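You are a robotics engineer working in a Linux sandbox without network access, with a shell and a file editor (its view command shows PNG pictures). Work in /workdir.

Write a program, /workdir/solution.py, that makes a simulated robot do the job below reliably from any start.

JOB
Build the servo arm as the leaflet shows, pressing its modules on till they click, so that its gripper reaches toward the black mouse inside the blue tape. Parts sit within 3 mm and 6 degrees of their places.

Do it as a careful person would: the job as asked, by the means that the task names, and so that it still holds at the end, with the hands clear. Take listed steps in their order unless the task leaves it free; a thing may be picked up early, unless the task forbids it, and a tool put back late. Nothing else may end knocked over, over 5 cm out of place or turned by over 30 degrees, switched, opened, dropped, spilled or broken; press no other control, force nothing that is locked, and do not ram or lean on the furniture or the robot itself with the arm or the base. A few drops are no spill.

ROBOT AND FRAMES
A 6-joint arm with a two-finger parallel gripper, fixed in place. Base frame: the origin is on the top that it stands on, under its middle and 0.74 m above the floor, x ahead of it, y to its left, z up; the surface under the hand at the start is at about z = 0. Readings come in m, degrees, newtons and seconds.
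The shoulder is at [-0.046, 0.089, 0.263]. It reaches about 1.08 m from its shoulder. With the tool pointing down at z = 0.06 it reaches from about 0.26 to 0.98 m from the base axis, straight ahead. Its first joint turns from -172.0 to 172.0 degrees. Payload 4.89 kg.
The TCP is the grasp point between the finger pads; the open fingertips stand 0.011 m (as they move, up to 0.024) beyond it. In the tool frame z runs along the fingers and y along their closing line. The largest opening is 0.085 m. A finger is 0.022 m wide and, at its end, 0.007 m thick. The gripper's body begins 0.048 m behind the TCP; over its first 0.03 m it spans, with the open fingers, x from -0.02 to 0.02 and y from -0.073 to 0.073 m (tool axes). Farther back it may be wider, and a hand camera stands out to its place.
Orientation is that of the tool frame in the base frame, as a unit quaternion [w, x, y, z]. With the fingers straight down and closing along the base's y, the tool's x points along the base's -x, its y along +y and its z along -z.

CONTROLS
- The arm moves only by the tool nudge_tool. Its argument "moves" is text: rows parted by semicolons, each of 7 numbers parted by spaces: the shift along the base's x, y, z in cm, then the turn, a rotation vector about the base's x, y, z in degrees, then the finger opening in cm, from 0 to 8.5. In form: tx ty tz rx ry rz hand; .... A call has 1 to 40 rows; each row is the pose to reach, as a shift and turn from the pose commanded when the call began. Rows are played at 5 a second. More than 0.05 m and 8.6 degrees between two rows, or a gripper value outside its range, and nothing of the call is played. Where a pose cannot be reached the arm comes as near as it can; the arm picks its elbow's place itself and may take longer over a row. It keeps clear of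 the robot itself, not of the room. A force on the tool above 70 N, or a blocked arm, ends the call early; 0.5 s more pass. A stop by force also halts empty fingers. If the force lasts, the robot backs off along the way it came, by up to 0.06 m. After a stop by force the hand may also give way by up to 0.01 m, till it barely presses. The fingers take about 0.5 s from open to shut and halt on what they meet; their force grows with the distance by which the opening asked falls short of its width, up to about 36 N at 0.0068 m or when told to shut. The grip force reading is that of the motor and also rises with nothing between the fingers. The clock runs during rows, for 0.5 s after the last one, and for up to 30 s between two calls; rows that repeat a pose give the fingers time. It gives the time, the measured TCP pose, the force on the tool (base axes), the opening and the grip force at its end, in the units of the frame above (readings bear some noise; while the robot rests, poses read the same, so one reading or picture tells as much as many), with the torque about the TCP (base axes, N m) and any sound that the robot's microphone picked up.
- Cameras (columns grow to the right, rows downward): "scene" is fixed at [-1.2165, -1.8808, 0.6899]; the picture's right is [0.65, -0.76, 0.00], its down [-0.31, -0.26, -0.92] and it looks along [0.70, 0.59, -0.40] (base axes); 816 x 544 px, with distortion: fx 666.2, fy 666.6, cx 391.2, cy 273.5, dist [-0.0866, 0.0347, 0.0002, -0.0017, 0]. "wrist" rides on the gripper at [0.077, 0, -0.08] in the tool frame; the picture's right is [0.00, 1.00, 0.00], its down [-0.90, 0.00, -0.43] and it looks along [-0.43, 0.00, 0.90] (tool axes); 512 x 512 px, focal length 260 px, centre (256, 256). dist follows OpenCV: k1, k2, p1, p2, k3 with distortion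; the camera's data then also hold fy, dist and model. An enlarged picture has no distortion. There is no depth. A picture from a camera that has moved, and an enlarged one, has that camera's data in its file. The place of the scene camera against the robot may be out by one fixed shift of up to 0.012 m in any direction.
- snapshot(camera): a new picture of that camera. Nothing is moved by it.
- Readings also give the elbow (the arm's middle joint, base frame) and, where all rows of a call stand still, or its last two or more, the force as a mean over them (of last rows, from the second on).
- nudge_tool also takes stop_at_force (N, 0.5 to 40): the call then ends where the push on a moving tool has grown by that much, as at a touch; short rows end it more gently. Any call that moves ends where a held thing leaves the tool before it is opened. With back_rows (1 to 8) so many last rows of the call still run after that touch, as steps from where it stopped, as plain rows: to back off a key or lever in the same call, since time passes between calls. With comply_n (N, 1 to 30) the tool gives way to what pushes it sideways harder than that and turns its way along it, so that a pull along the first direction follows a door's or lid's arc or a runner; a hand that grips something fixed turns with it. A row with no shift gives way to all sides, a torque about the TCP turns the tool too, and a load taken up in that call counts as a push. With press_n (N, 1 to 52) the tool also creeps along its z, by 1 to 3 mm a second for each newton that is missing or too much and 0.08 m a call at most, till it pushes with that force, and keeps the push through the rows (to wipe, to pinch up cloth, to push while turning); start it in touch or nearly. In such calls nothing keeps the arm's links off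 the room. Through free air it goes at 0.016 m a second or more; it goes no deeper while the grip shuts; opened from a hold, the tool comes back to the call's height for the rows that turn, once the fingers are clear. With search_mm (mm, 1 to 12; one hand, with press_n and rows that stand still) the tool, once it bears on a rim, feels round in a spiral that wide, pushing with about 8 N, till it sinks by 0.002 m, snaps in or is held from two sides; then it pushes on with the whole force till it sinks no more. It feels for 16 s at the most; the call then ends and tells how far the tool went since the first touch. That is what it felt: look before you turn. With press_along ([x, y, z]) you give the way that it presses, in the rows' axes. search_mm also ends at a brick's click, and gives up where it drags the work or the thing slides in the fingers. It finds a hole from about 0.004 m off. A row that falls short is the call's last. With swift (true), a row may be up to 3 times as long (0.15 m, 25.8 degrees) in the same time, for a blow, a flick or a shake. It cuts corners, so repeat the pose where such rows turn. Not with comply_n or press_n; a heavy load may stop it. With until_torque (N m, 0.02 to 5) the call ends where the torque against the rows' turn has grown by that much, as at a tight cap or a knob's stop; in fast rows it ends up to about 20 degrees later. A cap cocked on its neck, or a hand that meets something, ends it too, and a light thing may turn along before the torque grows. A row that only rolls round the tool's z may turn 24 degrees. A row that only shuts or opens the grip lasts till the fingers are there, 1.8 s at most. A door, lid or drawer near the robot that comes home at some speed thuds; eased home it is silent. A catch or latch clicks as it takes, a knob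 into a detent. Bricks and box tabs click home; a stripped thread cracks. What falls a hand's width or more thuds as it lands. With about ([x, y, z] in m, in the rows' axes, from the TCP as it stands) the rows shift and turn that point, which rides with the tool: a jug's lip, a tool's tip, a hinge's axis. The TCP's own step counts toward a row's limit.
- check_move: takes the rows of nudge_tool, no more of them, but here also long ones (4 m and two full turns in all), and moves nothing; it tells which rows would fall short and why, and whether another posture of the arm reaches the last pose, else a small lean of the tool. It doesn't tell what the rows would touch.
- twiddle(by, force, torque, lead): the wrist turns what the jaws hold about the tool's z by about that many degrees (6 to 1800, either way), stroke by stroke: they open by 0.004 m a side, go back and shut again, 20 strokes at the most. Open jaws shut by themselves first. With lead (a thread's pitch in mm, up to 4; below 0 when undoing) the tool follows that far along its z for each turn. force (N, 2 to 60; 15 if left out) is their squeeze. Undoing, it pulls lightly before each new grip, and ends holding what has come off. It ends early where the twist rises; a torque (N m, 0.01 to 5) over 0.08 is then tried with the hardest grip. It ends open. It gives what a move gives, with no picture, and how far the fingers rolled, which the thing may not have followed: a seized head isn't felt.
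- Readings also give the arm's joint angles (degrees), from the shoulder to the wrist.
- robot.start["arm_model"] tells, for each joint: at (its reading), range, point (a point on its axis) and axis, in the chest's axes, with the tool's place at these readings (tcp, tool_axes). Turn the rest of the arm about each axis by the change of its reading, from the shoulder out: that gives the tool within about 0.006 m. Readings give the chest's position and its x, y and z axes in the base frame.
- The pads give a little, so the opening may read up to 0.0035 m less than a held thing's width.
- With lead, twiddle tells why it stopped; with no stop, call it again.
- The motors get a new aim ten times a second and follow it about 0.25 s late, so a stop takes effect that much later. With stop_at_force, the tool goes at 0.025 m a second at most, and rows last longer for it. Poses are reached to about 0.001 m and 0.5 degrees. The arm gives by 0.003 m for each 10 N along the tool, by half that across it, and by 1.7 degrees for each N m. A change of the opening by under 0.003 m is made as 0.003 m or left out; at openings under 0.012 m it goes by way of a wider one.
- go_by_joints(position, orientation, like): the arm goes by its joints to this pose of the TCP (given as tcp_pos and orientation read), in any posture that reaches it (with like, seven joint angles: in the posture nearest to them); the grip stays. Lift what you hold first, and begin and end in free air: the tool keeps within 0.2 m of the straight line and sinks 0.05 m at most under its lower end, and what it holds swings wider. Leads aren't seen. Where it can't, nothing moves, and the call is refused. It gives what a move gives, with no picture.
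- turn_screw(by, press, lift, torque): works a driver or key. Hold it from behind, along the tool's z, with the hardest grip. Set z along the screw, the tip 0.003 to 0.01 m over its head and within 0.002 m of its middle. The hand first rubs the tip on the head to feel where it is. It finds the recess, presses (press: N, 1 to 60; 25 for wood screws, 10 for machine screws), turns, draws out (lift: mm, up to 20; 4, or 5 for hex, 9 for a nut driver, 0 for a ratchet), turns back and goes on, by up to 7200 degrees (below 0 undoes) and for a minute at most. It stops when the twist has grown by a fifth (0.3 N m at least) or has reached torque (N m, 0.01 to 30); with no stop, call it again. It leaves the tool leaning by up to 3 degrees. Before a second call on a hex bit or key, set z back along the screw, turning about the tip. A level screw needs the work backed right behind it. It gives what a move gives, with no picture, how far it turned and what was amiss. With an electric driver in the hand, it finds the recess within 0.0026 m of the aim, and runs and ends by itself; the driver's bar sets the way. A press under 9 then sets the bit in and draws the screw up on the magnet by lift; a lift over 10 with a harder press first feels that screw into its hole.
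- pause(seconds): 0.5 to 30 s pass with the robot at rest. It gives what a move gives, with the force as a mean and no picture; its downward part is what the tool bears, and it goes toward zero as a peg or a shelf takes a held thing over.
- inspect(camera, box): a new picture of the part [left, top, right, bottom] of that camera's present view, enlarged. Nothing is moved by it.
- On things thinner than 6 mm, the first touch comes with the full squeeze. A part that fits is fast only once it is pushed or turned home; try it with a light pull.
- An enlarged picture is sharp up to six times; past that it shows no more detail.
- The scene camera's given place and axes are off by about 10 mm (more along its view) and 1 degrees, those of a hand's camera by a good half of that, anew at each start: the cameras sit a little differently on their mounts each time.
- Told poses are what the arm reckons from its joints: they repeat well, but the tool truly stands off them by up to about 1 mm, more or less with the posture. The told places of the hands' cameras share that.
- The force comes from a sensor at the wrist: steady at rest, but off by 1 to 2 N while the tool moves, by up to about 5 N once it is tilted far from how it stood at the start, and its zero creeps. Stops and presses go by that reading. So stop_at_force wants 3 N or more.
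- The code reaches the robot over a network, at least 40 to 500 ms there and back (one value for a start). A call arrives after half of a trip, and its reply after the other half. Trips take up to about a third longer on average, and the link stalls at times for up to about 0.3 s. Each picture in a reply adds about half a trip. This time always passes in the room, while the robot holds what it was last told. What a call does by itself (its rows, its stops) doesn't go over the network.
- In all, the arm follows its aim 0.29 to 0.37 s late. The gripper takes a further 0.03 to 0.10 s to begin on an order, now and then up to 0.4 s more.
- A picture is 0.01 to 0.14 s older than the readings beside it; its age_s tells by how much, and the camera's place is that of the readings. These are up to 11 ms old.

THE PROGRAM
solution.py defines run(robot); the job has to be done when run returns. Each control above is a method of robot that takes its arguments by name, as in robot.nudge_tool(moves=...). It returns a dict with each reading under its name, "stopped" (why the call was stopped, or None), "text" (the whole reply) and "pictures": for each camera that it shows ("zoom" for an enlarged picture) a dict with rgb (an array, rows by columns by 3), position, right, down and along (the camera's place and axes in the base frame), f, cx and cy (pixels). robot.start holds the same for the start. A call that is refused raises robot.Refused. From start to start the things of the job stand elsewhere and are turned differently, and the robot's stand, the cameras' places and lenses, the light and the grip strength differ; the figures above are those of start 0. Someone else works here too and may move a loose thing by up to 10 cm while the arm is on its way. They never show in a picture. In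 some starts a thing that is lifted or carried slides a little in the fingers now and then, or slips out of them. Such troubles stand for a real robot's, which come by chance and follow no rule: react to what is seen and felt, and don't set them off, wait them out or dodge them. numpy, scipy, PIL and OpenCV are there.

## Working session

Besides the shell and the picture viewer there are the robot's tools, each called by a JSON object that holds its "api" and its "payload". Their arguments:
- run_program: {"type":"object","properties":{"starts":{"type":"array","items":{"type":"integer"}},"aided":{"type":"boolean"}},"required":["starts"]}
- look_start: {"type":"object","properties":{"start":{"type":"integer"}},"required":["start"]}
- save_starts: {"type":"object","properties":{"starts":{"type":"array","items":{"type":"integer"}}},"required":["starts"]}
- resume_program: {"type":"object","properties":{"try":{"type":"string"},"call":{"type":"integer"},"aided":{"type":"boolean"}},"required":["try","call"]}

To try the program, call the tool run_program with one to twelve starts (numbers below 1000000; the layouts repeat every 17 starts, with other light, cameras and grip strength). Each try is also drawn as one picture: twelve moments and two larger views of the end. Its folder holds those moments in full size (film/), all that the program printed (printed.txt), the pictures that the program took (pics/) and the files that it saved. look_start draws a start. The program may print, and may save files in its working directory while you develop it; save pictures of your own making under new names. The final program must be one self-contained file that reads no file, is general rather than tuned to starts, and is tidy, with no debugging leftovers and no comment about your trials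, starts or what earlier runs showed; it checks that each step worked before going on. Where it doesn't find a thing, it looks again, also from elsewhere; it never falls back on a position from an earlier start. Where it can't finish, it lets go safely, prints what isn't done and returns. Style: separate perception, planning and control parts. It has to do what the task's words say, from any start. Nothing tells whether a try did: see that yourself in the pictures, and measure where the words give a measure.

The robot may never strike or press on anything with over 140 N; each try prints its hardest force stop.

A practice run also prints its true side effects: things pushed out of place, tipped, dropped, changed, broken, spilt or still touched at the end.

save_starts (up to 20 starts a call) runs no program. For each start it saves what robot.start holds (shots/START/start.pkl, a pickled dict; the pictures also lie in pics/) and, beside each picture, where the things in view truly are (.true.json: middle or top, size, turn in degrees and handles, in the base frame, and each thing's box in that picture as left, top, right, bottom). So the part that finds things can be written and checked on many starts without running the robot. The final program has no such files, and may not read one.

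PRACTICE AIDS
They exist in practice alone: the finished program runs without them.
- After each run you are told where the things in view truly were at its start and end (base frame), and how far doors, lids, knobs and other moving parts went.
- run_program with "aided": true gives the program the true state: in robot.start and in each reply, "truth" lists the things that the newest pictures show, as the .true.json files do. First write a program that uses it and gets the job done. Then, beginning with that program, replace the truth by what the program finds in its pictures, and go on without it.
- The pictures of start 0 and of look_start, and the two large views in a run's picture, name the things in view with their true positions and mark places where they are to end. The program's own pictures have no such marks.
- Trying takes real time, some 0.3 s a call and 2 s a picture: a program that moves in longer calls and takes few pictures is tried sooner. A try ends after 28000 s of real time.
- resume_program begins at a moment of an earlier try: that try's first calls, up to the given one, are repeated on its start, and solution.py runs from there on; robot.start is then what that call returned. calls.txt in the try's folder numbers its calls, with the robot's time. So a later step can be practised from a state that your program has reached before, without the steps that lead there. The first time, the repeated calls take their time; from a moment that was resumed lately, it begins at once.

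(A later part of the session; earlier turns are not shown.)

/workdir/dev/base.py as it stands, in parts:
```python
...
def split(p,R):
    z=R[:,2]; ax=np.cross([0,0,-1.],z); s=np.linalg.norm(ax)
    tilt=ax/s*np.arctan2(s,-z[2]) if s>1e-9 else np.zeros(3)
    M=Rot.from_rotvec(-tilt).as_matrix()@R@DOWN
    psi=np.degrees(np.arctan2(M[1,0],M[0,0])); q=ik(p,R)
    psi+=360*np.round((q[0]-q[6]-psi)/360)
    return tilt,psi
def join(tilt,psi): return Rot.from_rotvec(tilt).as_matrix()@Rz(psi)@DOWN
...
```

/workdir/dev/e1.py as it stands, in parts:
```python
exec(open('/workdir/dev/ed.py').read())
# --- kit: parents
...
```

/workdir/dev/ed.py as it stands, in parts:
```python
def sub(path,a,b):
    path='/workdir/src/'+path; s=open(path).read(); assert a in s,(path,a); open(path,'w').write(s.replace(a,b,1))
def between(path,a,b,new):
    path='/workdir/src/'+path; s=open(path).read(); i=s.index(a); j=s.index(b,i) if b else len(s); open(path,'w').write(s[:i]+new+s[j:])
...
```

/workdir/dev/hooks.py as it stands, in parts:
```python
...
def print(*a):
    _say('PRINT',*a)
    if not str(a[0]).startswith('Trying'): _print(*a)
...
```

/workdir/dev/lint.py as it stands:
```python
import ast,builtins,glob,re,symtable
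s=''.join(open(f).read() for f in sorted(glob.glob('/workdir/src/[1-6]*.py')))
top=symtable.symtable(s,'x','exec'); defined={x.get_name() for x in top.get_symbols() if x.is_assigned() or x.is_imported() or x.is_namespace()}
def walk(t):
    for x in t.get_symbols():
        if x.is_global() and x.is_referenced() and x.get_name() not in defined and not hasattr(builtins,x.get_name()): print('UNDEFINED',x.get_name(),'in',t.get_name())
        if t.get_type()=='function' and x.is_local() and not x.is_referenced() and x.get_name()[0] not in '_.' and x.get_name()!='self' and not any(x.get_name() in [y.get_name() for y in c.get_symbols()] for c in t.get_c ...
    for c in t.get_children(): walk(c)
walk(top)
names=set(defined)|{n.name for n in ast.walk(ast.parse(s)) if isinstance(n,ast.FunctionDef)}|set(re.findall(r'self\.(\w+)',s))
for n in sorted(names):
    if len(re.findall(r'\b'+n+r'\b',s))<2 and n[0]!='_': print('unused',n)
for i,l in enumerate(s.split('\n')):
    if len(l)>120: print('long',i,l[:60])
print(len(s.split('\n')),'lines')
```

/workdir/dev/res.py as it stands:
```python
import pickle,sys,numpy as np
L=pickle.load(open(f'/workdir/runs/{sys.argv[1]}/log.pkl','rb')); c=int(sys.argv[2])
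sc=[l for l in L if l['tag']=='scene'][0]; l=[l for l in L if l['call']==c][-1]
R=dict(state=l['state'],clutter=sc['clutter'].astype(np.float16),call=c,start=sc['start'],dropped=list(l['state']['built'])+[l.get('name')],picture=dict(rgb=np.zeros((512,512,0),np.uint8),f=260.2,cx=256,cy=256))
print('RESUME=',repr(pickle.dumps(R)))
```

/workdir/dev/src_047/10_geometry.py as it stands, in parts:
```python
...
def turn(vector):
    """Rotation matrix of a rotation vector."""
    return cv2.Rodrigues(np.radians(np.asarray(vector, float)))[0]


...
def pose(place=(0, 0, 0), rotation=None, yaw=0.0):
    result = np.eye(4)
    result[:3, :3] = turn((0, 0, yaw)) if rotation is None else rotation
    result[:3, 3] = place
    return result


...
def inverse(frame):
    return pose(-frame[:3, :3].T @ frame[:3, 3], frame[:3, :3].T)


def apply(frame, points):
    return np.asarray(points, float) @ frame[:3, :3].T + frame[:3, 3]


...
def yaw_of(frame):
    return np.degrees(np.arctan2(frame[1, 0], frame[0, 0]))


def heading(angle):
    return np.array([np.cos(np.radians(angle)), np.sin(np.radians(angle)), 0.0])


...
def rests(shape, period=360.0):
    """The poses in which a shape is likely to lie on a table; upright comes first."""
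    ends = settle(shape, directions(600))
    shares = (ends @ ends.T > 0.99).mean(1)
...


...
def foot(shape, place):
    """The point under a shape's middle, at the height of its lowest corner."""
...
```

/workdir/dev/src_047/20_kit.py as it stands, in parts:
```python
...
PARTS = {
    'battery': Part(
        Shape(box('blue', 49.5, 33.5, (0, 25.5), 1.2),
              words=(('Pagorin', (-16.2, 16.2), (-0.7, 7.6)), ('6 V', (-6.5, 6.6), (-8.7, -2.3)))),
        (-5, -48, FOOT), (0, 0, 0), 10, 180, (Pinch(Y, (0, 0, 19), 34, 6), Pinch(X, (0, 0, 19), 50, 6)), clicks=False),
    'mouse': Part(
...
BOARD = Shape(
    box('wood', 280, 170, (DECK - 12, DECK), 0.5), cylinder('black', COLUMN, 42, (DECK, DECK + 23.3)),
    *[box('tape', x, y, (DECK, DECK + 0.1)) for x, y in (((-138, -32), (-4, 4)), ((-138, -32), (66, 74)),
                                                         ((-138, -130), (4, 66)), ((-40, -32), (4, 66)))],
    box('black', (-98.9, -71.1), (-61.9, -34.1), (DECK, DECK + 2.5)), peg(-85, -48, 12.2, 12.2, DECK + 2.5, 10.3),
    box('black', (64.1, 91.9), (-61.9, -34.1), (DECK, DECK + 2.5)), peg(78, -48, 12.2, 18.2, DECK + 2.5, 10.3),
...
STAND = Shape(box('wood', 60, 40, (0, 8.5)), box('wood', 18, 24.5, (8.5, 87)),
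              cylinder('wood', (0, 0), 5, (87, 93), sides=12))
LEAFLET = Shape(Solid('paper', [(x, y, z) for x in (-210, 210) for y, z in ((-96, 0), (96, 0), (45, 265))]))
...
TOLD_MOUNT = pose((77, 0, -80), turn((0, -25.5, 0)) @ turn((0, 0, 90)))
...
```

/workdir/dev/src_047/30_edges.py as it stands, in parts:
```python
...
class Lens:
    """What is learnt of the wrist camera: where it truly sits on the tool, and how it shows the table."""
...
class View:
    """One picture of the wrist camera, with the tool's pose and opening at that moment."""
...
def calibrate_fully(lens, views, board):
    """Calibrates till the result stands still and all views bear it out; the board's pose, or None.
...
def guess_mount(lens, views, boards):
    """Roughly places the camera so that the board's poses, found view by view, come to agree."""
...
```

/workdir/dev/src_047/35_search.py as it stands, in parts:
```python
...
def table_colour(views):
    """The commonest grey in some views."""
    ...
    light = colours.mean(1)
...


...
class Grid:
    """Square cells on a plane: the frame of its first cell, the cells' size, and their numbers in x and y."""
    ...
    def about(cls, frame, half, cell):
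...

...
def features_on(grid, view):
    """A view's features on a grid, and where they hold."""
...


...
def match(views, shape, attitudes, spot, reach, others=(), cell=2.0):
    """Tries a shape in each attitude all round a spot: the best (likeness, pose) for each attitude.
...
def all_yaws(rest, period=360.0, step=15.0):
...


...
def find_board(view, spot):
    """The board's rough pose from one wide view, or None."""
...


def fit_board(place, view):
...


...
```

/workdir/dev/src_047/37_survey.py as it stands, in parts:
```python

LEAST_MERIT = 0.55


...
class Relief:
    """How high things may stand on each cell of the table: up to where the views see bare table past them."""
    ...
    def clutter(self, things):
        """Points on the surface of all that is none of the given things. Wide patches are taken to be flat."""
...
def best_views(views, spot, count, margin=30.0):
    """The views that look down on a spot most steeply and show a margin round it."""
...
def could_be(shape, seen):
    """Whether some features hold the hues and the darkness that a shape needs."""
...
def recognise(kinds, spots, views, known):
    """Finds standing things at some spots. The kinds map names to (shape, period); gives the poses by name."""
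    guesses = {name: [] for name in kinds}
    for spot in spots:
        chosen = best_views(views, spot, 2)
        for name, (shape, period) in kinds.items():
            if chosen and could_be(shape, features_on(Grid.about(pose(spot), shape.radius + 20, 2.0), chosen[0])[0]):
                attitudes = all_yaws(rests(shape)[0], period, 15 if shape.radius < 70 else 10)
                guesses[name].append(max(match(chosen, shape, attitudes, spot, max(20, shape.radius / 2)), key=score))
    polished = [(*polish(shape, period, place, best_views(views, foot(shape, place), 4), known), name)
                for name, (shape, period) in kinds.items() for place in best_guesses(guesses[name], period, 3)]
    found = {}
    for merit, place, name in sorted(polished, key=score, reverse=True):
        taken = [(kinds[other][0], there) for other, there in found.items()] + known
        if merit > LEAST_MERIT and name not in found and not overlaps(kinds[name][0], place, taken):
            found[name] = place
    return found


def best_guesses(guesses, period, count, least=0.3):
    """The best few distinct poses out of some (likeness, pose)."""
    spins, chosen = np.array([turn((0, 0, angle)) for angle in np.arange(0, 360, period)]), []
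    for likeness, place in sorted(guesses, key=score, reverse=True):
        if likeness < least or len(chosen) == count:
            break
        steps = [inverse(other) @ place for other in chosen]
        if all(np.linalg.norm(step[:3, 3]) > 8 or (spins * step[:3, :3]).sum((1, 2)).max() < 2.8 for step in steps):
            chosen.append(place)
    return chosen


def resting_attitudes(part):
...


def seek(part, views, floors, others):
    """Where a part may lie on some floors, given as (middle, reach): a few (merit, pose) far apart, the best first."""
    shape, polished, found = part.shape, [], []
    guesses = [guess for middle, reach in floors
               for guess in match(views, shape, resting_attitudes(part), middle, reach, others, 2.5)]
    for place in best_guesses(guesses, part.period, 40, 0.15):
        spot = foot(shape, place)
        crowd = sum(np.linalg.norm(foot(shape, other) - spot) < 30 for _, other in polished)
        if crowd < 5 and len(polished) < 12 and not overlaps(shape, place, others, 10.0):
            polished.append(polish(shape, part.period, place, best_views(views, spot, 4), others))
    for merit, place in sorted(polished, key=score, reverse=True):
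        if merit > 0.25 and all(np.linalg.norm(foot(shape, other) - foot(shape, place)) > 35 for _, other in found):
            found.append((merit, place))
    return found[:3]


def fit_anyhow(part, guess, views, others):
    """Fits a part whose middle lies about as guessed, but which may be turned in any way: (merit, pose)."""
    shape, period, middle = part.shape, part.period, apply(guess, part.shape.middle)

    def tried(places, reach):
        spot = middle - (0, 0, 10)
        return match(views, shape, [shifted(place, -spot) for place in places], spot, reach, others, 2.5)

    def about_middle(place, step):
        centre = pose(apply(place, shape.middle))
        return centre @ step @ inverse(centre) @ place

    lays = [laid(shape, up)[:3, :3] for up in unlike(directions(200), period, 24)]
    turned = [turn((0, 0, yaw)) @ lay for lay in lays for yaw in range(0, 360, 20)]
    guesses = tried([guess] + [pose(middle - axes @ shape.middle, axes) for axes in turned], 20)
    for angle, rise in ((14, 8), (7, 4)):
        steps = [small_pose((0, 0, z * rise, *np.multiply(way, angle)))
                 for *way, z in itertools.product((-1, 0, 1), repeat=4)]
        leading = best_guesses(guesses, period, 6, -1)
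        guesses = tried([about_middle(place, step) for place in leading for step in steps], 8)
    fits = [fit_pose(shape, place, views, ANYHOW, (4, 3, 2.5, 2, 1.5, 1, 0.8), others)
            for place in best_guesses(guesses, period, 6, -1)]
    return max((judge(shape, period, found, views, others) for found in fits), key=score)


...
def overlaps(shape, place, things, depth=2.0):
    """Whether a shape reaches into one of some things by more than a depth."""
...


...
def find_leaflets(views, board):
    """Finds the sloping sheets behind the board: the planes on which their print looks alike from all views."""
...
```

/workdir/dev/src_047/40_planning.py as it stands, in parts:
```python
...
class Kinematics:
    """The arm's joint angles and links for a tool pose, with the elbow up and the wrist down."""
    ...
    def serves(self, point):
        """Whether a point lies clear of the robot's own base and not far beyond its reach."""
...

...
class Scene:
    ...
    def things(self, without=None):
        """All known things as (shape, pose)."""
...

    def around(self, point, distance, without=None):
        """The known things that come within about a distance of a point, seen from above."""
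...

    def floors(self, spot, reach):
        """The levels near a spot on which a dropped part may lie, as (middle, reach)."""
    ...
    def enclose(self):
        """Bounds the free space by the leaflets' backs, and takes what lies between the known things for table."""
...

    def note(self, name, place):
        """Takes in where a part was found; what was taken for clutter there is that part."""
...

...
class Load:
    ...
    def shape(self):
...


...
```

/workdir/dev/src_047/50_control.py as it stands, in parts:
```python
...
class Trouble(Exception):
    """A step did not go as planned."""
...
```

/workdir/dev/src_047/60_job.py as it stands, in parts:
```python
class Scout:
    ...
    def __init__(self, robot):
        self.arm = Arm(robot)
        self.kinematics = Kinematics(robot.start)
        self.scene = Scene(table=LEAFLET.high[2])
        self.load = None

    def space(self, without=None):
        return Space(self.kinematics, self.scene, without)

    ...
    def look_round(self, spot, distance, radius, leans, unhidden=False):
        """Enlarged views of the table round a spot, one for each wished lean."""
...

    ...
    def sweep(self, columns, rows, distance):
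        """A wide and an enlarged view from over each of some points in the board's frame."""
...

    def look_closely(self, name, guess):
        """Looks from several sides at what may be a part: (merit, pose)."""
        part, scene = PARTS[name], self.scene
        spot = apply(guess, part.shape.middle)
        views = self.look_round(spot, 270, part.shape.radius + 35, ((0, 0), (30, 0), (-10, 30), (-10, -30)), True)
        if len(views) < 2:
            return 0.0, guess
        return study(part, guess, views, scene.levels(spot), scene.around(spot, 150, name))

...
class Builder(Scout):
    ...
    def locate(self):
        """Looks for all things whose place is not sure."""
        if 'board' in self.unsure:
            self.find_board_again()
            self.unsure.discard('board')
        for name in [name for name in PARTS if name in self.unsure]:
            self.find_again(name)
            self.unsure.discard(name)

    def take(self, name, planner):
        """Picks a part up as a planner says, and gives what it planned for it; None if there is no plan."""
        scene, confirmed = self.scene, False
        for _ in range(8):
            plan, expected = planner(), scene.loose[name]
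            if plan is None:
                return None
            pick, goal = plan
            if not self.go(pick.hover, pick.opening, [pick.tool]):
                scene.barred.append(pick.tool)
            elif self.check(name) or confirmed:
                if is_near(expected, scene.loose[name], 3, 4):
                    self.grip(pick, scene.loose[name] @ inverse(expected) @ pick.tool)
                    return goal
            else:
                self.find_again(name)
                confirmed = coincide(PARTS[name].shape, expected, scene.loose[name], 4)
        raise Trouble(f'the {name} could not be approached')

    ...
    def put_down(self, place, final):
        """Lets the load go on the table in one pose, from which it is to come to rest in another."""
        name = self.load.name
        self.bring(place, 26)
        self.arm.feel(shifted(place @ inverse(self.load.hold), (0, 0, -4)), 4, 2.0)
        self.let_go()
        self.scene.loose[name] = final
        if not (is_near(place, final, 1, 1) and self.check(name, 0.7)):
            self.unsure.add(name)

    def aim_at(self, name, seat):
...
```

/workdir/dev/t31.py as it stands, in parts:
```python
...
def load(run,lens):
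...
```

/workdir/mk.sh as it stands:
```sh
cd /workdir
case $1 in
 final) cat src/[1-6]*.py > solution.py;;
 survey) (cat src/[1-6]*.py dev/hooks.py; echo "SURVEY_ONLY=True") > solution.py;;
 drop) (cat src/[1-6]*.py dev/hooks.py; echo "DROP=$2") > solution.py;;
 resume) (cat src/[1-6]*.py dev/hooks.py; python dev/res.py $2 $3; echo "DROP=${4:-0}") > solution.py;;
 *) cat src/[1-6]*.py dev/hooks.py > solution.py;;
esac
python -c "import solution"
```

```bash
cd /workdir && cat > dev/replay.py <<'E'
import sys,pickle,glob,json,os
exec(''.join(open(f).read() for f in sorted(glob.glob(os.environ.get('SRC','/workdir/src')+'/[1-6]*.py'))))
np.set_printoptions(suppress=True,precision=1,linewidth=200)
def load_views(run,lens):
    out=[]
    for f in sorted(glob.glob(f'/workdir/runs/{run}/pics/*.png')):
        if '/000_' in f: continue
        p=json.load(open(f[:-4]+'.json')); p['rgb']=cv2.imread(f)[...,::-1].copy()
        axes=Rotation.from_matrix(np.c_[p['right'],p['down'],p['along']]).as_matrix()
        v=View(p,pose(np.array(p['position'])*1000,axes)@inverse(TOLD_MOUNT),85.2,lens); v.file=f.split('/')[-1]; out.append(v)
    return out
def survey(run,start):
    lens=Lens(); V=load_views(run,lens); K=Kinematics(pickle.load(open(f'/workdir/shots/{start}/start.pkl','rb')))
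    i=0
    while 'wrist' in V[i+1].file: i+=1
    lens.table=table_colour([V[i]]); board=find_board(V[i],K.shoulder*(1,1,0)+600*heading((0,35,-35,70,-70)[i]))
    j=i+1
    while 'zoom' in V[j].file: j+=1
    views=V[i+1:j]; rough=guess_mount(lens,views,[fit_board(board,v).place for v in views]); board=calibrate_fully(lens,views,rough)
    board=pose(board[:3,3],yaw=yaw_of(board)); k=j
    while 'wrist' in V[k].file: k+=2
    views=V[j:k]; lens.table=table_colour(views[1::2])
    leaflets=[(LEAFLET,p) for p in find_leaflets(views,board)]
    return lens,K,board,views,leaflets
if __name__=='__main__':
    lens,K,board,views,leaflets=survey(sys.argv[1],sys.argv[2]); print(len(views),board[:3,3],[p[:3,3] for _,p in leaflets])
    kinds={n:(p.shape,p.period) for n,p in PARTS.items()}|{'stand':(STAND,180)}
    relief=Relief(Grid.about(board,(660,440),4.0),views); known=[(BOARD,board)]+leaflets
    spots=[s for s in relief.spots(known) if K.serves(s)]
    _p=polish
    def polish(shape,*a,**k):
        r=_p(shape,*a,**k); print([n for n in kinds if kinds[n][0] is shape],'%.2f'%r[0],apply(r[1],shape.middle),round(yaw_of(r[1]))); return r
    found=recognise(kinds,spots,views,known)
    for n,p in found.items(): print('FOUND',n,apply(p,kinds[n][0].middle),round(yaw_of(p)))
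E
python dev/replay.py 047_start6008 6008
```

```text
30 [ 584.8 -342.7    0.9] [array([ 795.3, -106.2,   -3.6]), array([340.1, 333.3,   2.9])]
['battery'] 1.11 [ 491.1 -155.6   13.7] 115
['battery'] 1.11 [ 491.1 -155.6   13.7] 115
['battery'] 1.15 [ 491.  -155.6   13.6] 115
['mouse'] 0.90 [ 628.2 -173.5   16.2] -22
['mouse'] 0.64 [ 287.1 -625.5   16.6] 136
['mouse'] 0.63 [ 294.3 -632.9   16.6] 137
['stop button'] 0.87 [538.1 -57.2  14.1] 0
['stop button'] 0.46 [247.  -28.1  14.1] 0
['stop button'] 0.44 [ 972.2 -416.9   13.9] 0
['controller'] 0.71 [435.3 -93.4  12.4] -149
['base servo'] 0.89 [ 796.  -555.6   24.7] 155
['base servo'] 0.44 [ 972.1 -417.7   24.7] -18
['base servo'] 0.28 [ 642.1 -171.6   24.5] -20
['turntable'] 0.91 [ 583.  -583.1   12.1] 3
['turntable'] 0.54 [ 643.3 -180.1   12.1] -44
['turntable'] 0.48 [ 274.7 -616.5   12.4] 132
['shoulder servo'] 0.83 [ 960.2 -428.1   25. ] 71
['shoulder servo'] 0.37 [534.7 -67.1  25. ] 69
['shoulder servo'] 0.35 [ 794.5 -569.9   25. ] 65
['upper arm link'] 0.90 [ 875.9 -420.4   39.8] 40
['upper arm link'] 0.58 [ -99.9 -316.7   39.9] 90
['upper arm link'] 0.42 [ 208.5 -536.6   40. ] -46
['elbow servo'] 0.73 [ 911.4 -600.2   25.1] 67
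['elbow servo'] 0.30 [ 481.6 -151.6   24.9] 26
['elbow servo'] 0.25 [372.4 -49.9  25.3] 68
['forearm'] 0.81 [ 778.8 -339.5   13.2] -31
['forearm'] 0.21 [ 261.6 -559.3   13.4] -82
['forearm'] 0.00 [ 186.1 -510.3   13.4] -50
['counterweight'] 1.01 [ 730.3 -745.9    8.8] -132
['counterweight'] 0.31 [268.1 149.9   8.5] 45
['counterweight'] 0.23 [ 531.8 -499.     8.6] -106
['wrist servo'] 0.57 [ -86.4 -309.3   33.7] 90
['wrist servo'] 0.47 [ 281.7 -595.6   33.7] 31
['wrist servo'] 0.81 [390.6 -14.   33.5] -112
['gripper'] 0.78 [ 295.7 -300.4   60.5] 68
['gripper'] 0.18 [ 508.8 -128.7   60.3] 31
['gripper'] 0.18 [ 507.8 -129.    60.4] 33
['camera'] 0.72 [ 526.3 -499.    13.9] -16
['camera'] 0.48 [828.7  34.3  13.8] 144
['camera'] 0.38 [210.8 188.3  13.9] 149
['stand'] 0.89 [ 334.  -169.6   47.5] 135
['stand'] 0.16 [ 560.5 -243.1   47.4] 73
['stand'] 0.17 [ 593.2 -268.    47.4] 135
FOUND battery [ 491.  -155.6   13.6] 115
FOUND counterweight [ 730.3 -745.9    8.8] -132
FOUND turntable [ 583.  -583.1   12.1] 3
FOUND mouse [ 628.2 -173.5   16.2] -22
FOUND upper arm link [ 875.9 -420.4   39.8] 40
FOUND stand [ 334.  -169.6   47.5] 135
FOUND base servo [ 796.  -555.6   24.7] 155
FOUND stop button [538.1 -57.2  14.1] 0
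FOUND shoulder servo [ 960.2 -428.1   25. ] 71
FOUND wrist servo [390.6 -14.   33.5] -112
FOUND forearm [ 778.8 -339.5   13.2] -31
FOUND gripper [ 295.7 -300.4   60.5] 68
FOUND elbow servo [ 911.4 -600.2   25.1] 67
FOUND camera [ 526.3 -499.    13.9] -16
FOUND controller [435.3 -93.4  12.4] -149
```

```bash
cd /workdir && nproc; ls runs | awk -F_ '{print $1}' | uniq -c | tr '\n' ';'; echo; ls runs | grep -E "^0(27|28|29|30|38|39|40|47)_" | tr '\n' ' '; echo; grep -h " study " runs/*/log.txt | wc -l; grep -h " study " runs/0[3-4]*/log.txt | head -20
```

```text
2
      1 002;      1 003;      1 004;      1 005;      1 006;      1 007;      1 008;      1 009;      1 010;      1 011;      1 012;      1 013;      1 014;      1 015;      9 016;      1 017;      6 018;      1 019;      1 020;      4 021;      6 022;      7 023;      4 024;      4 025;      3 026;      6 027;      6 028;      6 029;     12 030;      1 031;      1 032;      1 033;      1 034;      1 035;      2 036;      1 037;      9 038;      1 039;      1 040;      1 041;      1 042;      1 043;      1 044;      1 045;      2 046;      9 047;      1 048;      1 050;      1 051;
027_start102 027_start103 027_start104 027_start105 027_start106 027_start107 028_start108 028_start109 028_start110 028_start111 028_start112 028_start113 029_start114 029_start115 029_start116 029_start117 029_start118 029_start2040 030_start120988 030_start254321 030_start31007 030_start333333 030_start415926 030_start48211 030_start535897 030_start602214 030_start718281 030_start77345 030_start866025 030_start999331 038_start5000 038_start5001 038_start5002 038_start5003 038_start5004 038_start5005 038_start5006 038_start5007 038_start5008 039_start5000 040_start5000 047_start6000 047_start6001 047_start6002 047_start6003 047_start6004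 047_start6005 047_start6006 047_start6007 047_start6008 
137
[128 235s]    study mouse 0.83 [475. 337.  24.] tilt 11 up [ 0.15 -0.12  0.98] 4 views TRUE [475. 337.  24.] tilt 11 (7.6s)
[243 475s]    study stop button 0.78 [516. 213.  30.] tilt 132 up [-0.25  0.7  -0.67] 4 views TRUE [516. 213.  30.] tilt 135 (5.6s)
[605 1062s]    study elbow servo 0.80 [795. 211.  24.] tilt 0 up [-0.  0.  1.] 4 views TRUE [795. 210.  24.] tilt 0 (11.0s)
[752 1346s]    study counterweight 1.09 [774. 250.   8.] tilt 0 up [0. 0. 1.] 4 views TRUE [775. 250.   8.] tilt 0 (1.8s)
[935 1670s]    study camera 0.83 [335. 312.  13.] tilt 0 up [-0.  0.  1.] 4 views TRUE [335. 311.  13.] tilt 0 (7.9s)
[234 381s]    study controller 0.85 [ 501. -486.   12.] tilt 0 up [-0. -0.  1.] 4 views TRUE [ 502. -486.   12.] tilt 0 (8.9s)
[571 937s]    study elbow servo 0.76 [ 554. -428.   24.] tilt 0 up [-0. -0.  1.] 4 views TRUE [ 554. -428.   24.] tilt 0 (11.6s)
[695 1158s]    study counterweight 1.12 [ 767. -470.    8.] tilt 0 up [0. 0. 1.] 4 views TRUE [ 767. -471.    8.] tilt 0 (2.0s)
[883 1456s]    study camera 0.82 [527. -88.  13.] tilt 0 up [0. 0. 1.] 4 views TRUE [527. -88.  13.] tilt 0 (5.0s)
[542 883s]    study elbow servo 0.82 [ 555. -428.   24.] tilt 0 up [-0.  0.  1.] 4 views TRUE [ 555. -428.   24.] tilt 0 (11.3s)
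[667 1106s]    study counterweight 1.13 [ 766. -470.    8.] tilt 0 up [0. 0. 1.] 4 views TRUE [ 767. -470.    8.] tilt 0 (2.6s)
[856 1412s]    study camera 0.81 [527. -88.  13.] tilt 0 up [0. 0. 1.] 4 views TRUE [528. -88.  13.] tilt 0 (7.6s)
```

{"api": "save_starts", "payload": {"starts": [6000,6001,6002,6003,6004,6005,6006,6007,5000,5001,5002,5003,5004,5005,5006,5007,5008,2040,31007,48211]}}

```text
shots/6000: start.pkl, pics/000_scene.true.json, pics/000_wrist.true.json
shots/6001: start.pkl, pics/000_scene.true.json, pics/000_wrist.true.json
shots/6002: start.pkl, pics/000_scene.true.json, pics/000_wrist.true.json
shots/6003: start.pkl, pics/000_scene.true.json, pics/000_wrist.true.json
shots/6004: start.pkl, pics/000_scene.true.json, pics/000_wrist.true.json
shots/6005: start.pkl, pics/000_scene.true.json, pics/000_wrist.true.json
shots/6006: start.pkl, pics/000_scene.true.json, pics/000_wrist.true.json
shots/6007: start.pkl, pics/000_scene.true.json, pics/000_wrist.true.json
shots/5000: start.pkl, pics/000_scene.true.json, pics/000_wrist.true.json
shots/5001: start.pkl, pics/000_scene.true.json, pics/000_wrist.true.json
shots/5002: start.pkl, pics/000_scene.true.json, pics/000_wrist.true.json
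shots/5003: start.pkl, pics/000_scene.true.json, pics/000_wrist.true.json
shots/5004: start.pkl, pics/000_scene.true.json, pics/000_wrist.true.json
shots/5005: start.pkl, pics/000_scene.true.json, pics/000_wrist.true.json
shots/5006: start.pkl, pics/000_scene.true.json, pics/000_wrist.true.json
shots/5007: start.pkl, pics/000_scene.true.json, pics/000_wrist.true.json
shots/5008: start.pkl, pics/000_scene.true.json, pics/000_wrist.true.json
shots/2040: start.pkl, pics/000_scene.true.json, pics/000_wrist.true.json
shots/31007: start.pkl, pics/000_scene.true.json, pics/000_wrist.true.json
shots/48211: start.pkl, pics/000_scene.true.json, pics/000_wrist.true.json
```

{"api": "save_starts", "payload": {"starts": [102,103,104,105,106,107,108,109,110,111,112,113,114,115,116,117,118,77345,120988,254321]}}

```text
shots/102: start.pkl, pics/000_scene.true.json, pics/000_wrist.true.json
shots/103: start.pkl, pics/000_scene.true.json, pics/000_wrist.true.json
shots/104: start.pkl, pics/000_scene.true.json, pics/000_wrist.true.json
shots/105: start.pkl, pics/000_scene.true.json, pics/000_wrist.true.json
shots/106: start.pkl, pics/000_scene.true.json, pics/000_wrist.true.json
shots/107: start.pkl, pics/000_scene.true.json, pics/000_wrist.true.json
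shots/108: start.pkl, pics/000_scene.true.json, pics/000_wrist.true.json
shots/109: start.pkl, pics/000_scene.true.json, pics/000_wrist.true.json
shots/110: start.pkl, pics/000_scene.true.json, pics/000_wrist.true.json
shots/111: start.pkl, pics/000_scene.true.json, pics/000_wrist.true.json
shots/112: start.pkl, pics/000_scene.true.json, pics/000_wrist.true.json
shots/113: start.pkl, pics/000_scene.true.json, pics/000_wrist.true.json
shots/114: start.pkl, pics/000_scene.true.json, pics/000_wrist.true.json
shots/115: start.pkl, pics/000_scene.true.json, pics/000_wrist.true.json
shots/116: start.pkl, pics/000_scene.true.json, pics/000_wrist.true.json
shots/117: start.pkl, pics/000_scene.true.json, pics/000_wrist.true.json
shots/118: start.pkl, pics/000_scene.true.json, pics/000_wrist.true.json
shots/77345: start.pkl, pics/000_scene.true.json, pics/000_wrist.true.json
shots/120988: start.pkl, pics/000_scene.true.json, pics/000_wrist.true.json
shots/254321: start.pkl, pics/000_scene.true.json, pics/000_wrist.true.json
```

{"api": "save_starts", "payload": {"starts": [333333,415926,535897,602214,718281,866025,999331]}}

```text
shots/333333: start.pkl, pics/000_scene.true.json, pics/000_wrist.true.json
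shots/415926: start.pkl, pics/000_scene.true.json, pics/000_wrist.true.json
shots/535897: start.pkl, pics/000_scene.true.json, pics/000_wrist.true.json
shots/602214: start.pkl, pics/000_scene.true.json, pics/000_wrist.true.json
shots/718281: start.pkl, pics/000_scene.true.json, pics/000_wrist.true.json
shots/866025: start.pkl, pics/000_scene.true.json, pics/000_wrist.true.json
shots/999331: start.pkl, pics/000_scene.true.json, pics/000_wrist.true.json
```

```bash
cd /workdir && mkdir -p dev/sv && cat > dev/t38.py <<'E'
import sys,os
os.environ['OMP_NUM_THREADS']='1'; os.environ['OPENBLAS_NUM_THREADS']='1'
__name__='x'; exec(open('/workdir/dev/replay.py').read())
cv2.setNumThreads(1)
runs=[r for r in sorted(os.listdir('/workdir/runs')) if r[:3] in ('027','028','029','030','038','047')][::-1]
for run in runs[int(sys.argv[1])::2]:
    if os.path.exists(f'/workdir/dev/sv/{run}.pkl'): continue
    try: lens,K,board,views,leaflets=survey(run,run.split('start')[1])
    except Exception as e: print(run,'ERR',e,flush=True); continue
    kinds={n:(p.shape,p.period) for n,p in PARTS.items()}|{'stand':(STAND,180)}
    relief=Relief(Grid.about(board,(660,440),4.0),views); known=[(BOARD,board)]+leaflets
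    spots=[s for s in relief.spots(known) if K.serves(s)]
    guesses={n:[] for n in kinds}
    for spot in spots:
        chosen=best_views(views,spot,2)
        for name,(shape,period) in kinds.items():
            if chosen and could_be(shape,features_on(Grid.about(pose(spot),shape.radius+20,2.0),chosen[0])[0]):
                att=all_yaws(rests(shape)[0],period,15 if shape.radius<70 else 10)
                guesses[name].append(max(match(chosen,shape,att,spot,max(20,shape.radius/2)),key=score))
    out={}
    for name,(shape,period) in kinds.items():
        out[name]=[]
        for place in best_guesses(guesses[name],period,8):
            lk=[l for l,p in guesses[name] if p is place][0]
            m,p=polish(shape,period,place,best_views(views,foot(shape,place),4),known); out[name].append((lk,m,p))
    pickle.dump(dict(out=out,board=board,spots=spots,n=len(views),shoulder=K.shoulder,leaflets=[p for _,p in leaflets],bare=relief.bare,table=relief.table,mount=lens.mount,colour=lens.table),open(f'/workdir/dev/sv/{run}.pkl','wb'))
    print(run,len(views),len(spots),flush=True)
E
(python dev/t38.py 0 > dev/e0.txt 2>&1 &) ; (python dev/t38.py 1 > dev/e1.txt 2>&1 &) ; sleep 5; grep -h " study " runs/*/log.txt | python -c "
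import sys,re,numpy as np
T=[];F=[]
for l in sys.stdin:
    m=re.search(r'study (.*?) (-?\d\.\d\d) \[(.*?)\].*TRUE \[(.*?)\]',l)
    if not m: continue
    a=np.array(m.group(3).split(),float); b=np.array(m.group(4).split(),float)
    (T if np.linalg.norm(a-b)<8 else F).append((float(m.group(2)),m.group(1),round(np.linalg.norm(a-b)),'stale' in l))
print(len(T),sorted(T)[:30]); print(len(F),sorted(F)[::-1])
"
```

```text
94 [(0.61, 'gripper', 0, False), (0.63, 'counterweight', 1, False), (0.65, 'counterweight', 0, False), (0.65, 'counterweight', 0, False), (0.66, 'counterweight', 0, False), (0.66, 'counterweight', 0, False), (0.66, 'counterweight', 0, False), (0.66, 'counterweight', 0, False), (0.67, 'counterweight', 0, False), (0.67, 'counterweight', 0, False), (0.67, 'counterweight', 0, False), (0.67, 'counterweight', 0, False), (0.67, 'counterweight', 0, False), (0.67, 'counterweight', 0, False), (0.67, 'gripper', 1, False), (0.68, 'counterweight', 0, False), (0.68, 'counterweight', 0, False), (0.68, 'gripper', 1, False), (0.7, 'gripper', 0, False), (0.7, 'stop button', 1, False), (0.71, 'counterweight', 1, False), (0.71, 'counterweight', 1, False), (0.72, 'counterweight', 1, False), (0.72, 'gripper', 1, False), (0.73, 'wrist servo', 1, False), (0.74, 'elbow servo', 1, False), (0.76, 'elbow servo', 0, False), (0.78, 'elbow servo', 2, False), (0.78, 'stop button', 0, False), (0.79, 'controller', 0, False)]
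43 [(0.72, 'counterweight', 308, True), (0.71, 'counterweight', 310, True), (0.71, 'counterweight', 310, True), (0.71, 'counterweight', 308, True), (0.7, 'counterweight', 309, True), (0.56, 'wrist servo', 13, False), (0.55, 'wrist servo', 13, False), (0.54, 'wrist servo', 14, False), (0.53, 'wrist servo', 15, False), (0.53, 'wrist servo', 14, False), (0.53, 'wrist servo', 14, False), (0.53, 'wrist servo', 14, False), (0.53, 'wrist servo', 14, False), (0.53, 'wrist servo', 14, False), (0.53, 'wrist servo', 14, False), (0.52, 'wrist servo', 682, False), (0.52, 'wrist servo', 616, False), (0.52, 'wrist servo', 15, False), (0.52, 'wrist servo', 15, False), (0.52, 'wrist servo', 14, False), (0.52, 'wrist servo', 14, False), (0.52, 'wrist servo', 14, False), (0.52, 'wrist servo', 14, False), (0.52, 'wrist servo', 14, False), (0.51, 'wrist servo', 661, False), (0.51, 'wrist servo', 622, False), (0.51, 'wrist servo', 15, False), (0.5, 'wrist servo', 610, False), (0.49, 'wrist servo', 665, False), (0.49, 'wrist servo', 655, False), (0.49, 'wrist servo', 623, False), (0.49, 'wrist servo', 611, False), (0.49, 'wrist servo', 18, False), (0.49, 'wrist servo', 15, False), (0.48, 'wrist servo', 674, False), (0.48, 'camera', 166, False), (0.47, 'wrist servo', 633, False), (0.47, 'wrist servo', 616, False), (0.47, 'camera', 198, False), (0.46, 'wrist servo', 623, False), (0.43, 'wrist servo', 664, False), (0.4, 'wrist servo', 658, False), (0.27, 'gripper', 320, False)]
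```

```bash
cd /workdir && sleep 575; cat dev/e0.txt dev/e1.txt
```

```text
047_start6008 30 110
047_start6006 30 143
047_start6004 30 110
047_start6002 28 110
047_start6000 28 107
038_start5007 30 129
047_start6007 30 91
047_start6005 30 126
047_start6003 30 97
047_start6001 30 107
038_start5008 28 104
038_start5006 28 115
```

```bash
cd /workdir && cat > dev/t39.py <<'E'
import glob,pickle,numpy as np
np.set_printoptions(suppress=True,precision=2,linewidth=200)
T={};F={};R={}
for f in sorted(glob.glob('dev/sv/*.pkl')):
    d=pickle.load(open(f,'rb')); run=f[7:-4]
    for n,c in d['out'].items():
        if not c: print(run,n,'none'); continue
        i=int(np.argmax([m for _,m,_ in c])); best=c[i]
        same=[k for k,(l,m,p) in enumerate(c) if np.linalg.norm(p[:2,3]-best[2][:2,3])<5 and m>best[1]-0.1]
        T.setdefault(n,[]).append(best[1]); R.setdefault(n,[]).append(min(same))
        other=[(m,p) for l,m,p in c if np.linalg.norm(p[:2,3]-best[2][:2,3])>45]
        if other:
            m,p=max(other,key=lambda o:o[0]); F.setdefault(n,[]).append(m)
            if m>0.62 or best[1]-m<0.15 : print(run,n,'true %.2f false %.2f'%(best[1],m),(np.linalg.inv(d['board'])@p)[:2,3].round(0))
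        if min(same)>1: print(run,n,'rank',min(same),[round(l,2) for l,_,_ in c])
for n in T: print(f'{n:15s} true',np.sort(T[n])[[0,1,2,len(T[n])//2]],'false',np.sort(F.get(n,[0]))[::-1][:4],'ranks',np.bincount(R[n]))
E
sleep 560; python dev/t39.py
```

```text
030_start48211 mouse true 0.91 false 0.65 [-264. -409.]
030_start48211 forearm rank 3 [0.7, 0.65, 0.63, 0.63, 0.62, 0.62, 0.61, 0.61]
030_start602214 mouse true 0.87 false 0.62 [-580.   21.]
030_start718281 mouse true 0.89 false 0.62 [ -57. -408.]
038_start5000 mouse true 0.91 false 0.64 [ 177. -409.]
038_start5002 mouse true 0.88 false 0.65 [  54. -412.]
038_start5003 forearm rank 3 [0.64, 0.63, 0.62, 0.61, 0.6, 0.6, 0.6, 0.59]
047_start6000 mouse true 0.91 false 0.66 [-360. -412.]
047_start6001 mouse true 0.93 false 0.64 [  85. -410.]
047_start6002 mouse true 0.89 false 0.66 [-398. -413.]
047_start6002 upper arm link true 0.84 false 0.68 [-454. -452.]
047_start6002 wrist servo true 0.79 false 0.65 [-457. -453.]
047_start6002 wrist servo rank 3 [0.81, 0.72, 0.69, 0.68, 0.67, 0.67, 0.67, 0.67]
047_start6006 forearm rank 2 [0.63, 0.62, 0.62, 0.61, 0.61, 0.6, 0.58, 0.58]
047_start6008 mouse true 0.90 false 0.64 [  -9. -411.]
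047_start6008 wrist servo rank 2 [0.77, 0.74, 0.72, 0.71, 0.69, 0.69, 0.69, 0.68]
battery         true [1.08 1.09 1.12 1.15] false [0.15 0.11 0.1  0.03] ranks [25]
mouse           true [0.87 0.88 0.88 0.9 ] false [0.66 0.66 0.65 0.65] ranks [25]
stop button     true [0.84 0.84 0.85 0.88] false [0.51 0.47 0.47 0.47] ranks [25]
controller      true [0.63 0.64 0.67 0.73] false [0.35 0.34 0.33 0.31] ranks [25]
base servo      true [0.85 0.85 0.86 0.89] false [0.52 0.49 0.47 0.47] ranks [25]
turntable       true [0.84 0.87 0.88 0.94] false [0.58 0.58 0.57 0.57] ranks [25]
shoulder servo  true [0.74 0.77 0.78 0.82] false [0.44 0.44 0.43 0.43] ranks [25]
upper arm link  true [0.82 0.84 0.84 0.9 ] false [0.68 0.61 0.6  0.59] ranks [25]
elbow servo     true [0.7  0.73 0.73 0.76] false [0.53 0.52 0.36 0.35] ranks [25]
forearm         true [0.77 0.77 0.78 0.81] false [0.56 0.54 0.49 0.49] ranks [21  1  1  2]
counterweight   true [0.83 0.89 0.91 1.03] false [0.57 0.51 0.43 0.43] ranks [25]
wrist servo     true [0.79 0.79 0.81 0.83] false [0.65 0.59 0.59 0.57] ranks [21  2  1  1]
gripper         true [0.66 0.72 0.75 0.81] false [0.35 0.34 0.32 0.32] ranks [25]
camera          true [0.71 0.71 0.72 0.76] false [0.49 0.48 0.48 0.48] ranks [25]
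stand           true [0.81 0.81 0.83 0.87] false [0.37 0.36 0.34 0.33] ranks [25]
```

```bash
cd /workdir && cat dev/ed.py; cat > /tmp/e.py <<'E'
exec(open('/workdir/dev/ed.py').read())
sub(V,"LEAST_MERIT = 0.55\n","LEAST_MERIT = 0.55          # of a sighting that may be a part\nSURE_MERIT = 0.73           # of one that needs no second look\n")
sub(V,'''    """Finds standing things at some spots. The kinds map names to (shape, period); gives the poses by name."""
''','''    """Finds standing things at some spots. The kinds map names to (shape, period); gives (merit, pose) by name."""
''')
between(V,"    polished = [(*polish(shape, period, place, best_views","def best_guesses",'''    polished = []
    for name, (shape, period) in kinds.items():
        fits = []
        for place in best_guesses(guesses[name], period, 60):
            fits.append((*polish(shape, period, place, best_views(views, foot(shape, place), 4), known), name))
            if len(fits) >= 3 and max(map(score, fits)) > SURE_MERIT:
                break
        polished += fits
    found = {}
    for merit, place, name in sorted(polished, key=score, reverse=True):
        taken = [(kinds[other][0], there) for other, (_, there) in found.items()] + known
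        if merit > LEAST_MERIT and name not in found and not overlaps(kinds[name][0], place, taken):
            found[name] = merit, place
    return found


''')
E
sleep 400; python dev/t39.py | tail -42; cat dev/e0.txt dev/e1.txt | wc -l
```

```text
def sub(path,a,b):
    path='/workdir/src/'+path; s=open(path).read(); assert a in s,(path,a); open(path,'w').write(s.replace(a,b,1))
def between(path,a,b,new):
    path='/workdir/src/'+path; s=open(path).read(); i=s.index(a); j=s.index(b,i) if b else len(s); open(path,'w').write(s[:i]+new+s[j:])
G,K,E,S,V,P,C,J='10_geometry.py','20_kit.py','30_edges.py','35_search.py','37_survey.py','40_planning.py','50_control.py','60_job.py'
028_start111 mouse true 0.90 false 0.63 [ 178. -409.]
028_start111 wrist servo rank 2 [0.79, 0.77, 0.71, 0.71, 0.68, 0.68, 0.68, 0.68]
028_start113 mouse true 0.90 false 0.64 [  54. -411.]
029_start116 mouse true 0.90 false 0.62 [-327. -410.]
030_start120988 mouse true 0.91 false 0.63 [ 109. -411.]
030_start254321 mouse true 0.90 false 0.67 [-394. -411.]
030_start333333 mouse true 0.89 false 0.65 [ 175. -412.]
030_start415926 controller none
030_start415926 counterweight true 1.08 false 0.63 [-574.  122.]
030_start48211 mouse true 0.91 false 0.65 [-264. -409.]
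030_start48211 forearm rank 3 [0.7, 0.65, 0.63, 0.63, 0.62, 0.62, 0.61, 0.61]
030_start602214 mouse true 0.87 false 0.62 [-580.   21.]
030_start718281 mouse true 0.89 false 0.62 [ -57. -408.]
038_start5000 mouse true 0.91 false 0.64 [ 177. -409.]
038_start5002 mouse true 0.88 false 0.65 [  54. -412.]
038_start5003 forearm rank 3 [0.64, 0.63, 0.62, 0.61, 0.6, 0.6, 0.6, 0.59]
047_start6000 mouse true 0.91 false 0.66 [-360. -412.]
047_start6001 mouse true 0.93 false 0.64 [  85. -410.]
047_start6002 mouse true 0.89 false 0.66 [-398. -413.]
047_start6002 upper arm link true 0.84 false 0.68 [-454. -452.]
047_start6002 wrist servo true 0.79 false 0.65 [-457. -453.]
047_start6002 wrist servo rank 3 [0.81, 0.72, 0.69, 0.68, 0.67, 0.67, 0.67, 0.67]
047_start6006 forearm rank 2 [0.63, 0.62, 0.62, 0.61, 0.61, 0.6, 0.58, 0.58]
047_start6008 mouse true 0.90 false 0.64 [  -9. -411.]
047_start6008 wrist servo rank 2 [0.77, 0.74, 0.72, 0.71, 0.69, 0.69, 0.69, 0.68]
battery         true [1.08 1.09 1.09 1.15] false [0.15 0.14 0.11 0.1 ] ranks [39]
mouse           true [0.87 0.87 0.88 0.9 ] false [0.67 0.66 0.66 0.65] ranks [39]
stop button     true [0.83 0.84 0.84 0.88] false [0.51 0.51 0.48 0.47] ranks [39]
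controller      true [0.63 0.64 0.67 0.73] false [0.35 0.34 0.33 0.31] ranks [38]
base servo      true [0.84 0.85 0.85 0.89] false [0.52 0.49 0.49 0.47] ranks [39]
turntable       true [0.84 0.85 0.87 0.93] false [0.58 0.58 0.58 0.57] ranks [39]
shoulder servo  true [0.74 0.77 0.78 0.82] false [0.44 0.44 0.43 0.43] ranks [39]
upper arm link  true [0.82 0.84 0.84 0.9 ] false [0.68 0.61 0.61 0.6 ] ranks [39]
elbow servo     true [0.7  0.73 0.73 0.76] false [0.53 0.53 0.52 0.52] ranks [39]
forearm         true [0.77 0.77 0.77 0.81] false [0.56 0.56 0.54 0.51] ranks [33  3  1  2]
counterweight   true [0.83 0.89 0.91 1.03] false [0.63 0.57 0.51 0.44] ranks [38  1]
wrist servo     true [0.79 0.79 0.79 0.84] false [0.65 0.6  0.59 0.59] ranks [32  4  2  1]
gripper         true [0.66 0.72 0.75 0.81] false [0.35 0.34 0.34 0.32] ranks [39]
camera          true [0.67 0.71 0.71 0.76] false [0.49 0.49 0.48 0.48] ranks [39]
stand           true [0.81 0.81 0.83 0.87] false [0.37 0.36 0.34 0.34] ranks [39]
39
```

```bash
cd /workdir && cat >> /tmp/e.py <<'E'
sub(J,'''        self.load = None

    def space''','''        self.load = None
        self.doubtful = []          # the parts that the survey saw poorly or not at all

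    def space''')
between(J,"        found = {}\n        for rows in","    def look_closely",'''        found = {}
        for rows in ((), (-100, 100), (-290, 0, 230)):
            views += self.sweep((-500, -300, -100, 100, 300, 440), rows, 430)
            relief = Relief(Grid.about(scene.board, (660, 440), 4.0), views)
            known = [(BOARD, scene.board)] + leaflets + [(kinds[name][0], found[name][1]) for name in found]
            spots = [spot for spot in relief.spots(known) if self.kinematics.serves(spot)]
            found |= recognise({name: kind for name, kind in kinds.items() if name not in found}, spots, views, known)
            if found.keys() >= PARTS.keys():
                break
        self.doubtful = [name for name in PARTS if name not in found or found[name][0] < SURE_MERIT]
        scene.table = scene.board[2, 3]
        scene.loose = {name: found[name][1] for name in PARTS if name in found}
        scene.fixtures = leaflets + [(STAND, found[name][1]) for name in found if name not in PARTS]
        scene.clutter = relief.clutter(scene.things())
        scene.enclose()

    def sightings(self, name):
        """Looks for a part, first where it was thought to be and then all over the table: (merit, pose) in turn."""
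        part, scene = PARTS[name], self.scene
        regions = [(apply(scene.board, (x, 0, 0)), 330, 480) for x in (-280, 280)]
        if name in scene.loose:
            spot = np.r_[foot(part.shape, scene.loose[name])[:2], scene.table]
            regions = [(spot, 150, 340), (spot, 300, 480)] + regions
        for middle, reach, distance in regions:
            views = self.look_round(middle, distance, reach + 20, ((20, 0), (0, 20), (0, -20)))
            guesses = [guess for centre, half in tiles(middle, reach) if views
                       for guess in seek(part, views, scene.floors(centre, half), scene.around(centre, 1.5 * half, name))
                       if self.kinematics.serves(foot(part.shape, guess[1]))]
            for merit, place in far_apart(part.shape, guesses, 4):
                plain = merit > 0.8 and foot(part.shape, place)[2] < scene.table + 5 and not part.shape.words
                yield (merit, place) if plain else self.look_closely(name, place)

    def search(self, name):
        """Looks for a part till it is clearly seen, else takes the best sighting; tells whether there was one."""
        best = LEAST_MERIT + 0.05, None
        for sighting in self.sightings(name):
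            best = max(best, sighting, key=score)
            if best[0] > CLEAR_MERIT:
                break
        if best[1] is not None:
            self.scene.note(name, best[1])
        return best[1] is not None

    def find_again(self, name):
        if not self.search(name):
            raise Trouble(f'the {name} was not found')

''')
sub(J,'''        """Looks for all things whose place is not sure."""
''','''        """Looks for all things whose place is not sure."""
        while self.doubtful:
            self.search(self.doubtful.pop())
            self.scene.enclose()
''')
sub(J,"        raise Trouble(f'the {name} could not be approached')","        self.unsure.add(name)\n        raise Trouble(f'the {name} could not be approached')")
sub(V,"SURE_MERIT = 0.73           # of one that needs no second look\n","CLEAR_MERIT = 0.66          # of a sighting from close by that leaves no doubt\nSURE_MERIT = 0.72           # of one from afar that needs no second look\n")
between(V,"def seek(","def fit_anyhow",'''def tiles(middle, reach):
    """A square region as squares (middle, reach) so small that one look-alike cannot outdo a part in all of them."""
    if reach <= 150:
        return [(middle, reach)]
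    return [(middle + np.array([x, y, 0]) * reach / 1.5, reach / 3 + 10) for x in (-1, 0, 1) for y in (-1, 0, 1)]


def far_apart(shape, sightings, count):
    """The best few of some (merit, pose) that lie at different spots."""
    found = []
    for merit, place in sorted(sightings, key=score, reverse=True):
        if merit > 0.25 and all(np.linalg.norm(foot(shape, other) - foot(shape, place)) > 35 for _, other in found):
            found.append((merit, place))
    return found[:count]


def seek(part, views, floors, others):
    """Where a part may lie on some floors, given as (middle, reach): some (merit, pose)."""
    shape, polished = part.shape, []
    guesses = [guess for middle, reach in floors
               for guess in match(views, shape, resting_attitudes(part), middle, reach, others, 2.5)]
    for place in best_guesses(guesses, part.period, 40, 0.15):
        spot = foot(shape, place)
        crowd = sum(np.linalg.norm(foot(shape, other) - spot) < 30 for _, other in polished)
        if crowd < 5 and len(polished) < 12 and not overlaps(shape, place, others, 10.0):
            polished.append(polish(shape, part.period, place, best_views(views, spot, 4), others))
    return polished


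''')
E
python /tmp/e.py && sh mk.sh && python dev/lint.py | grep -v "unused local"; awk 'length>120' src/*.py; sleep 240;  python dev/t39.py | tail -16
```

```text
unused run
long 2234                        for guess in seek(part, views, scene.
2667 lines
                       for guess in seek(part, views, scene.floors(centre, half), scene.around(centre, 1.5 * half, name))
047_start6008 wrist servo rank 2 [0.77, 0.74, 0.72, 0.71, 0.69, 0.69, 0.69, 0.68]
battery         true [1.08 1.09 1.09 1.15] false [0.15 0.14 0.11 0.11] ranks [45]
mouse           true [0.87 0.87 0.87 0.9 ] false [0.68 0.67 0.66 0.66] ranks [45]
stop button     true [0.83 0.84 0.84 0.88] false [0.51 0.51 0.48 0.47] ranks [45]
controller      true [0.63 0.64 0.64 0.73] false [0.35 0.34 0.33 0.31] ranks [44]
base servo      true [0.84 0.85 0.85 0.89] false [0.52 0.49 0.49 0.48] ranks [45]
turntable       true [0.84 0.85 0.87 0.93] false [0.58 0.58 0.58 0.57] ranks [45]
shoulder servo  true [0.74 0.77 0.77 0.82] false [0.44 0.44 0.43 0.43] ranks [45]
upper arm link  true [0.82 0.84 0.84 0.9 ] false [0.68 0.61 0.61 0.6 ] ranks [45]
elbow servo     true [0.7  0.73 0.73 0.76] false [0.53 0.53 0.52 0.52] ranks [45]
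forearm         true [0.77 0.77 0.77 0.81] false [0.56 0.56 0.54 0.51] ranks [38  4  1  2]
counterweight   true [0.83 0.89 0.91 1.03] false [0.63 0.57 0.51 0.44] ranks [44  1]
wrist servo     true [0.79 0.79 0.79 0.84] false [0.65 0.6  0.59 0.59] ranks [37  5  2  1]
gripper         true [0.66 0.72 0.75 0.81] false [0.37 0.35 0.34 0.34] ranks [45]
camera          true [0.67 0.71 0.71 0.76] false [0.49 0.49 0.48 0.48] ranks [45]
stand           true [0.81 0.81 0.81 0.87] false [0.37 0.36 0.34 0.34] ranks [45]
```

```bash
cd /workdir && cat > /tmp/e.py <<'E'
exec(open('/workdir/dev/ed.py').read())
between(J,"            guesses = [guess for centre, half in tiles","                plain = merit",'''            others = scene.around(middle, 1.5 * reach, name)
            guesses = [(merit, place) for tile in tiles(middle, reach) if views
                       for merit, place in seek(part, views, scene.floors(*tile), others)
                       if self.kinematics.serves(foot(part.shape, place))]
            for merit, place in far_apart(part.shape, guesses, 4):
''')
E
python /tmp/e.py; cat dev/e0.txt dev/e1.txt | grep -v " 30 \| 28 "; cat runs/030_start415926/printed.txt; python - <<'E'
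import json
for c in('scene','wrist'):
    for o in json.load(open(f'/workdir/shots/415926/pics/000_{c}.true.json')):
        if 'contr' in o['name'] or 'base board' in o['name']: print(o)
E
ls runs/030_start415926/pics | grep png | head -70 | tr '\n' ' '
```

```text
038_start5003 54 111
030_start415926 86 98
The servo arm is built.
000_scene.png 000_wrist.png 004_wrist.png 008_zoom.png 012_zoom.png 015_zoom.png 019_zoom.png 023_zoom.png 026_zoom.png 030_wrist.png 031_zoom.png 035_wrist.png 036_zoom.png 039_wrist.png 040_zoom.png 044_wrist.png 045_zoom.png 048_wrist.png 049_zoom.png 053_wrist.png 054_zoom.png 057_wrist.png 058_zoom.png 062_wrist.png 063_zoom.png 066_wrist.png 067_zoom.png 071_wrist.png 072_zoom.png 075_wrist.png 076_zoom.png 080_wrist.png 081_zoom.png 084_wrist.png 085_zoom.png 089_wrist.png 090_zoom.png 093_wrist.png 094_zoom.png 098_wrist.png 099_zoom.png 103_wrist.png 104_zoom.png 107_wrist.png 108_zoom.png 112_wrist.png 113_zoom.png 116_wrist.png 117_zoom.png 121_wrist.png 122_zoom.png 125_wrist.png 126_zoom.png 130_wrist.png 131_zoom.png 134_wrist.png 135_zoom.png 139_wrist.png 140_zoom.png 143_wrist.png 144_zoom.png 148_wrist.png 149_zoom.png 153_wrist.png 154_zoom.png 157_wrist.png 158_zoom.png 161_wrist.png 163_zoom.png 166_wrist.png Traceback (most recent call last):
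  File "<stdin>", line 4, in <module>
TypeError: string indices must be integers, not 'str'
```

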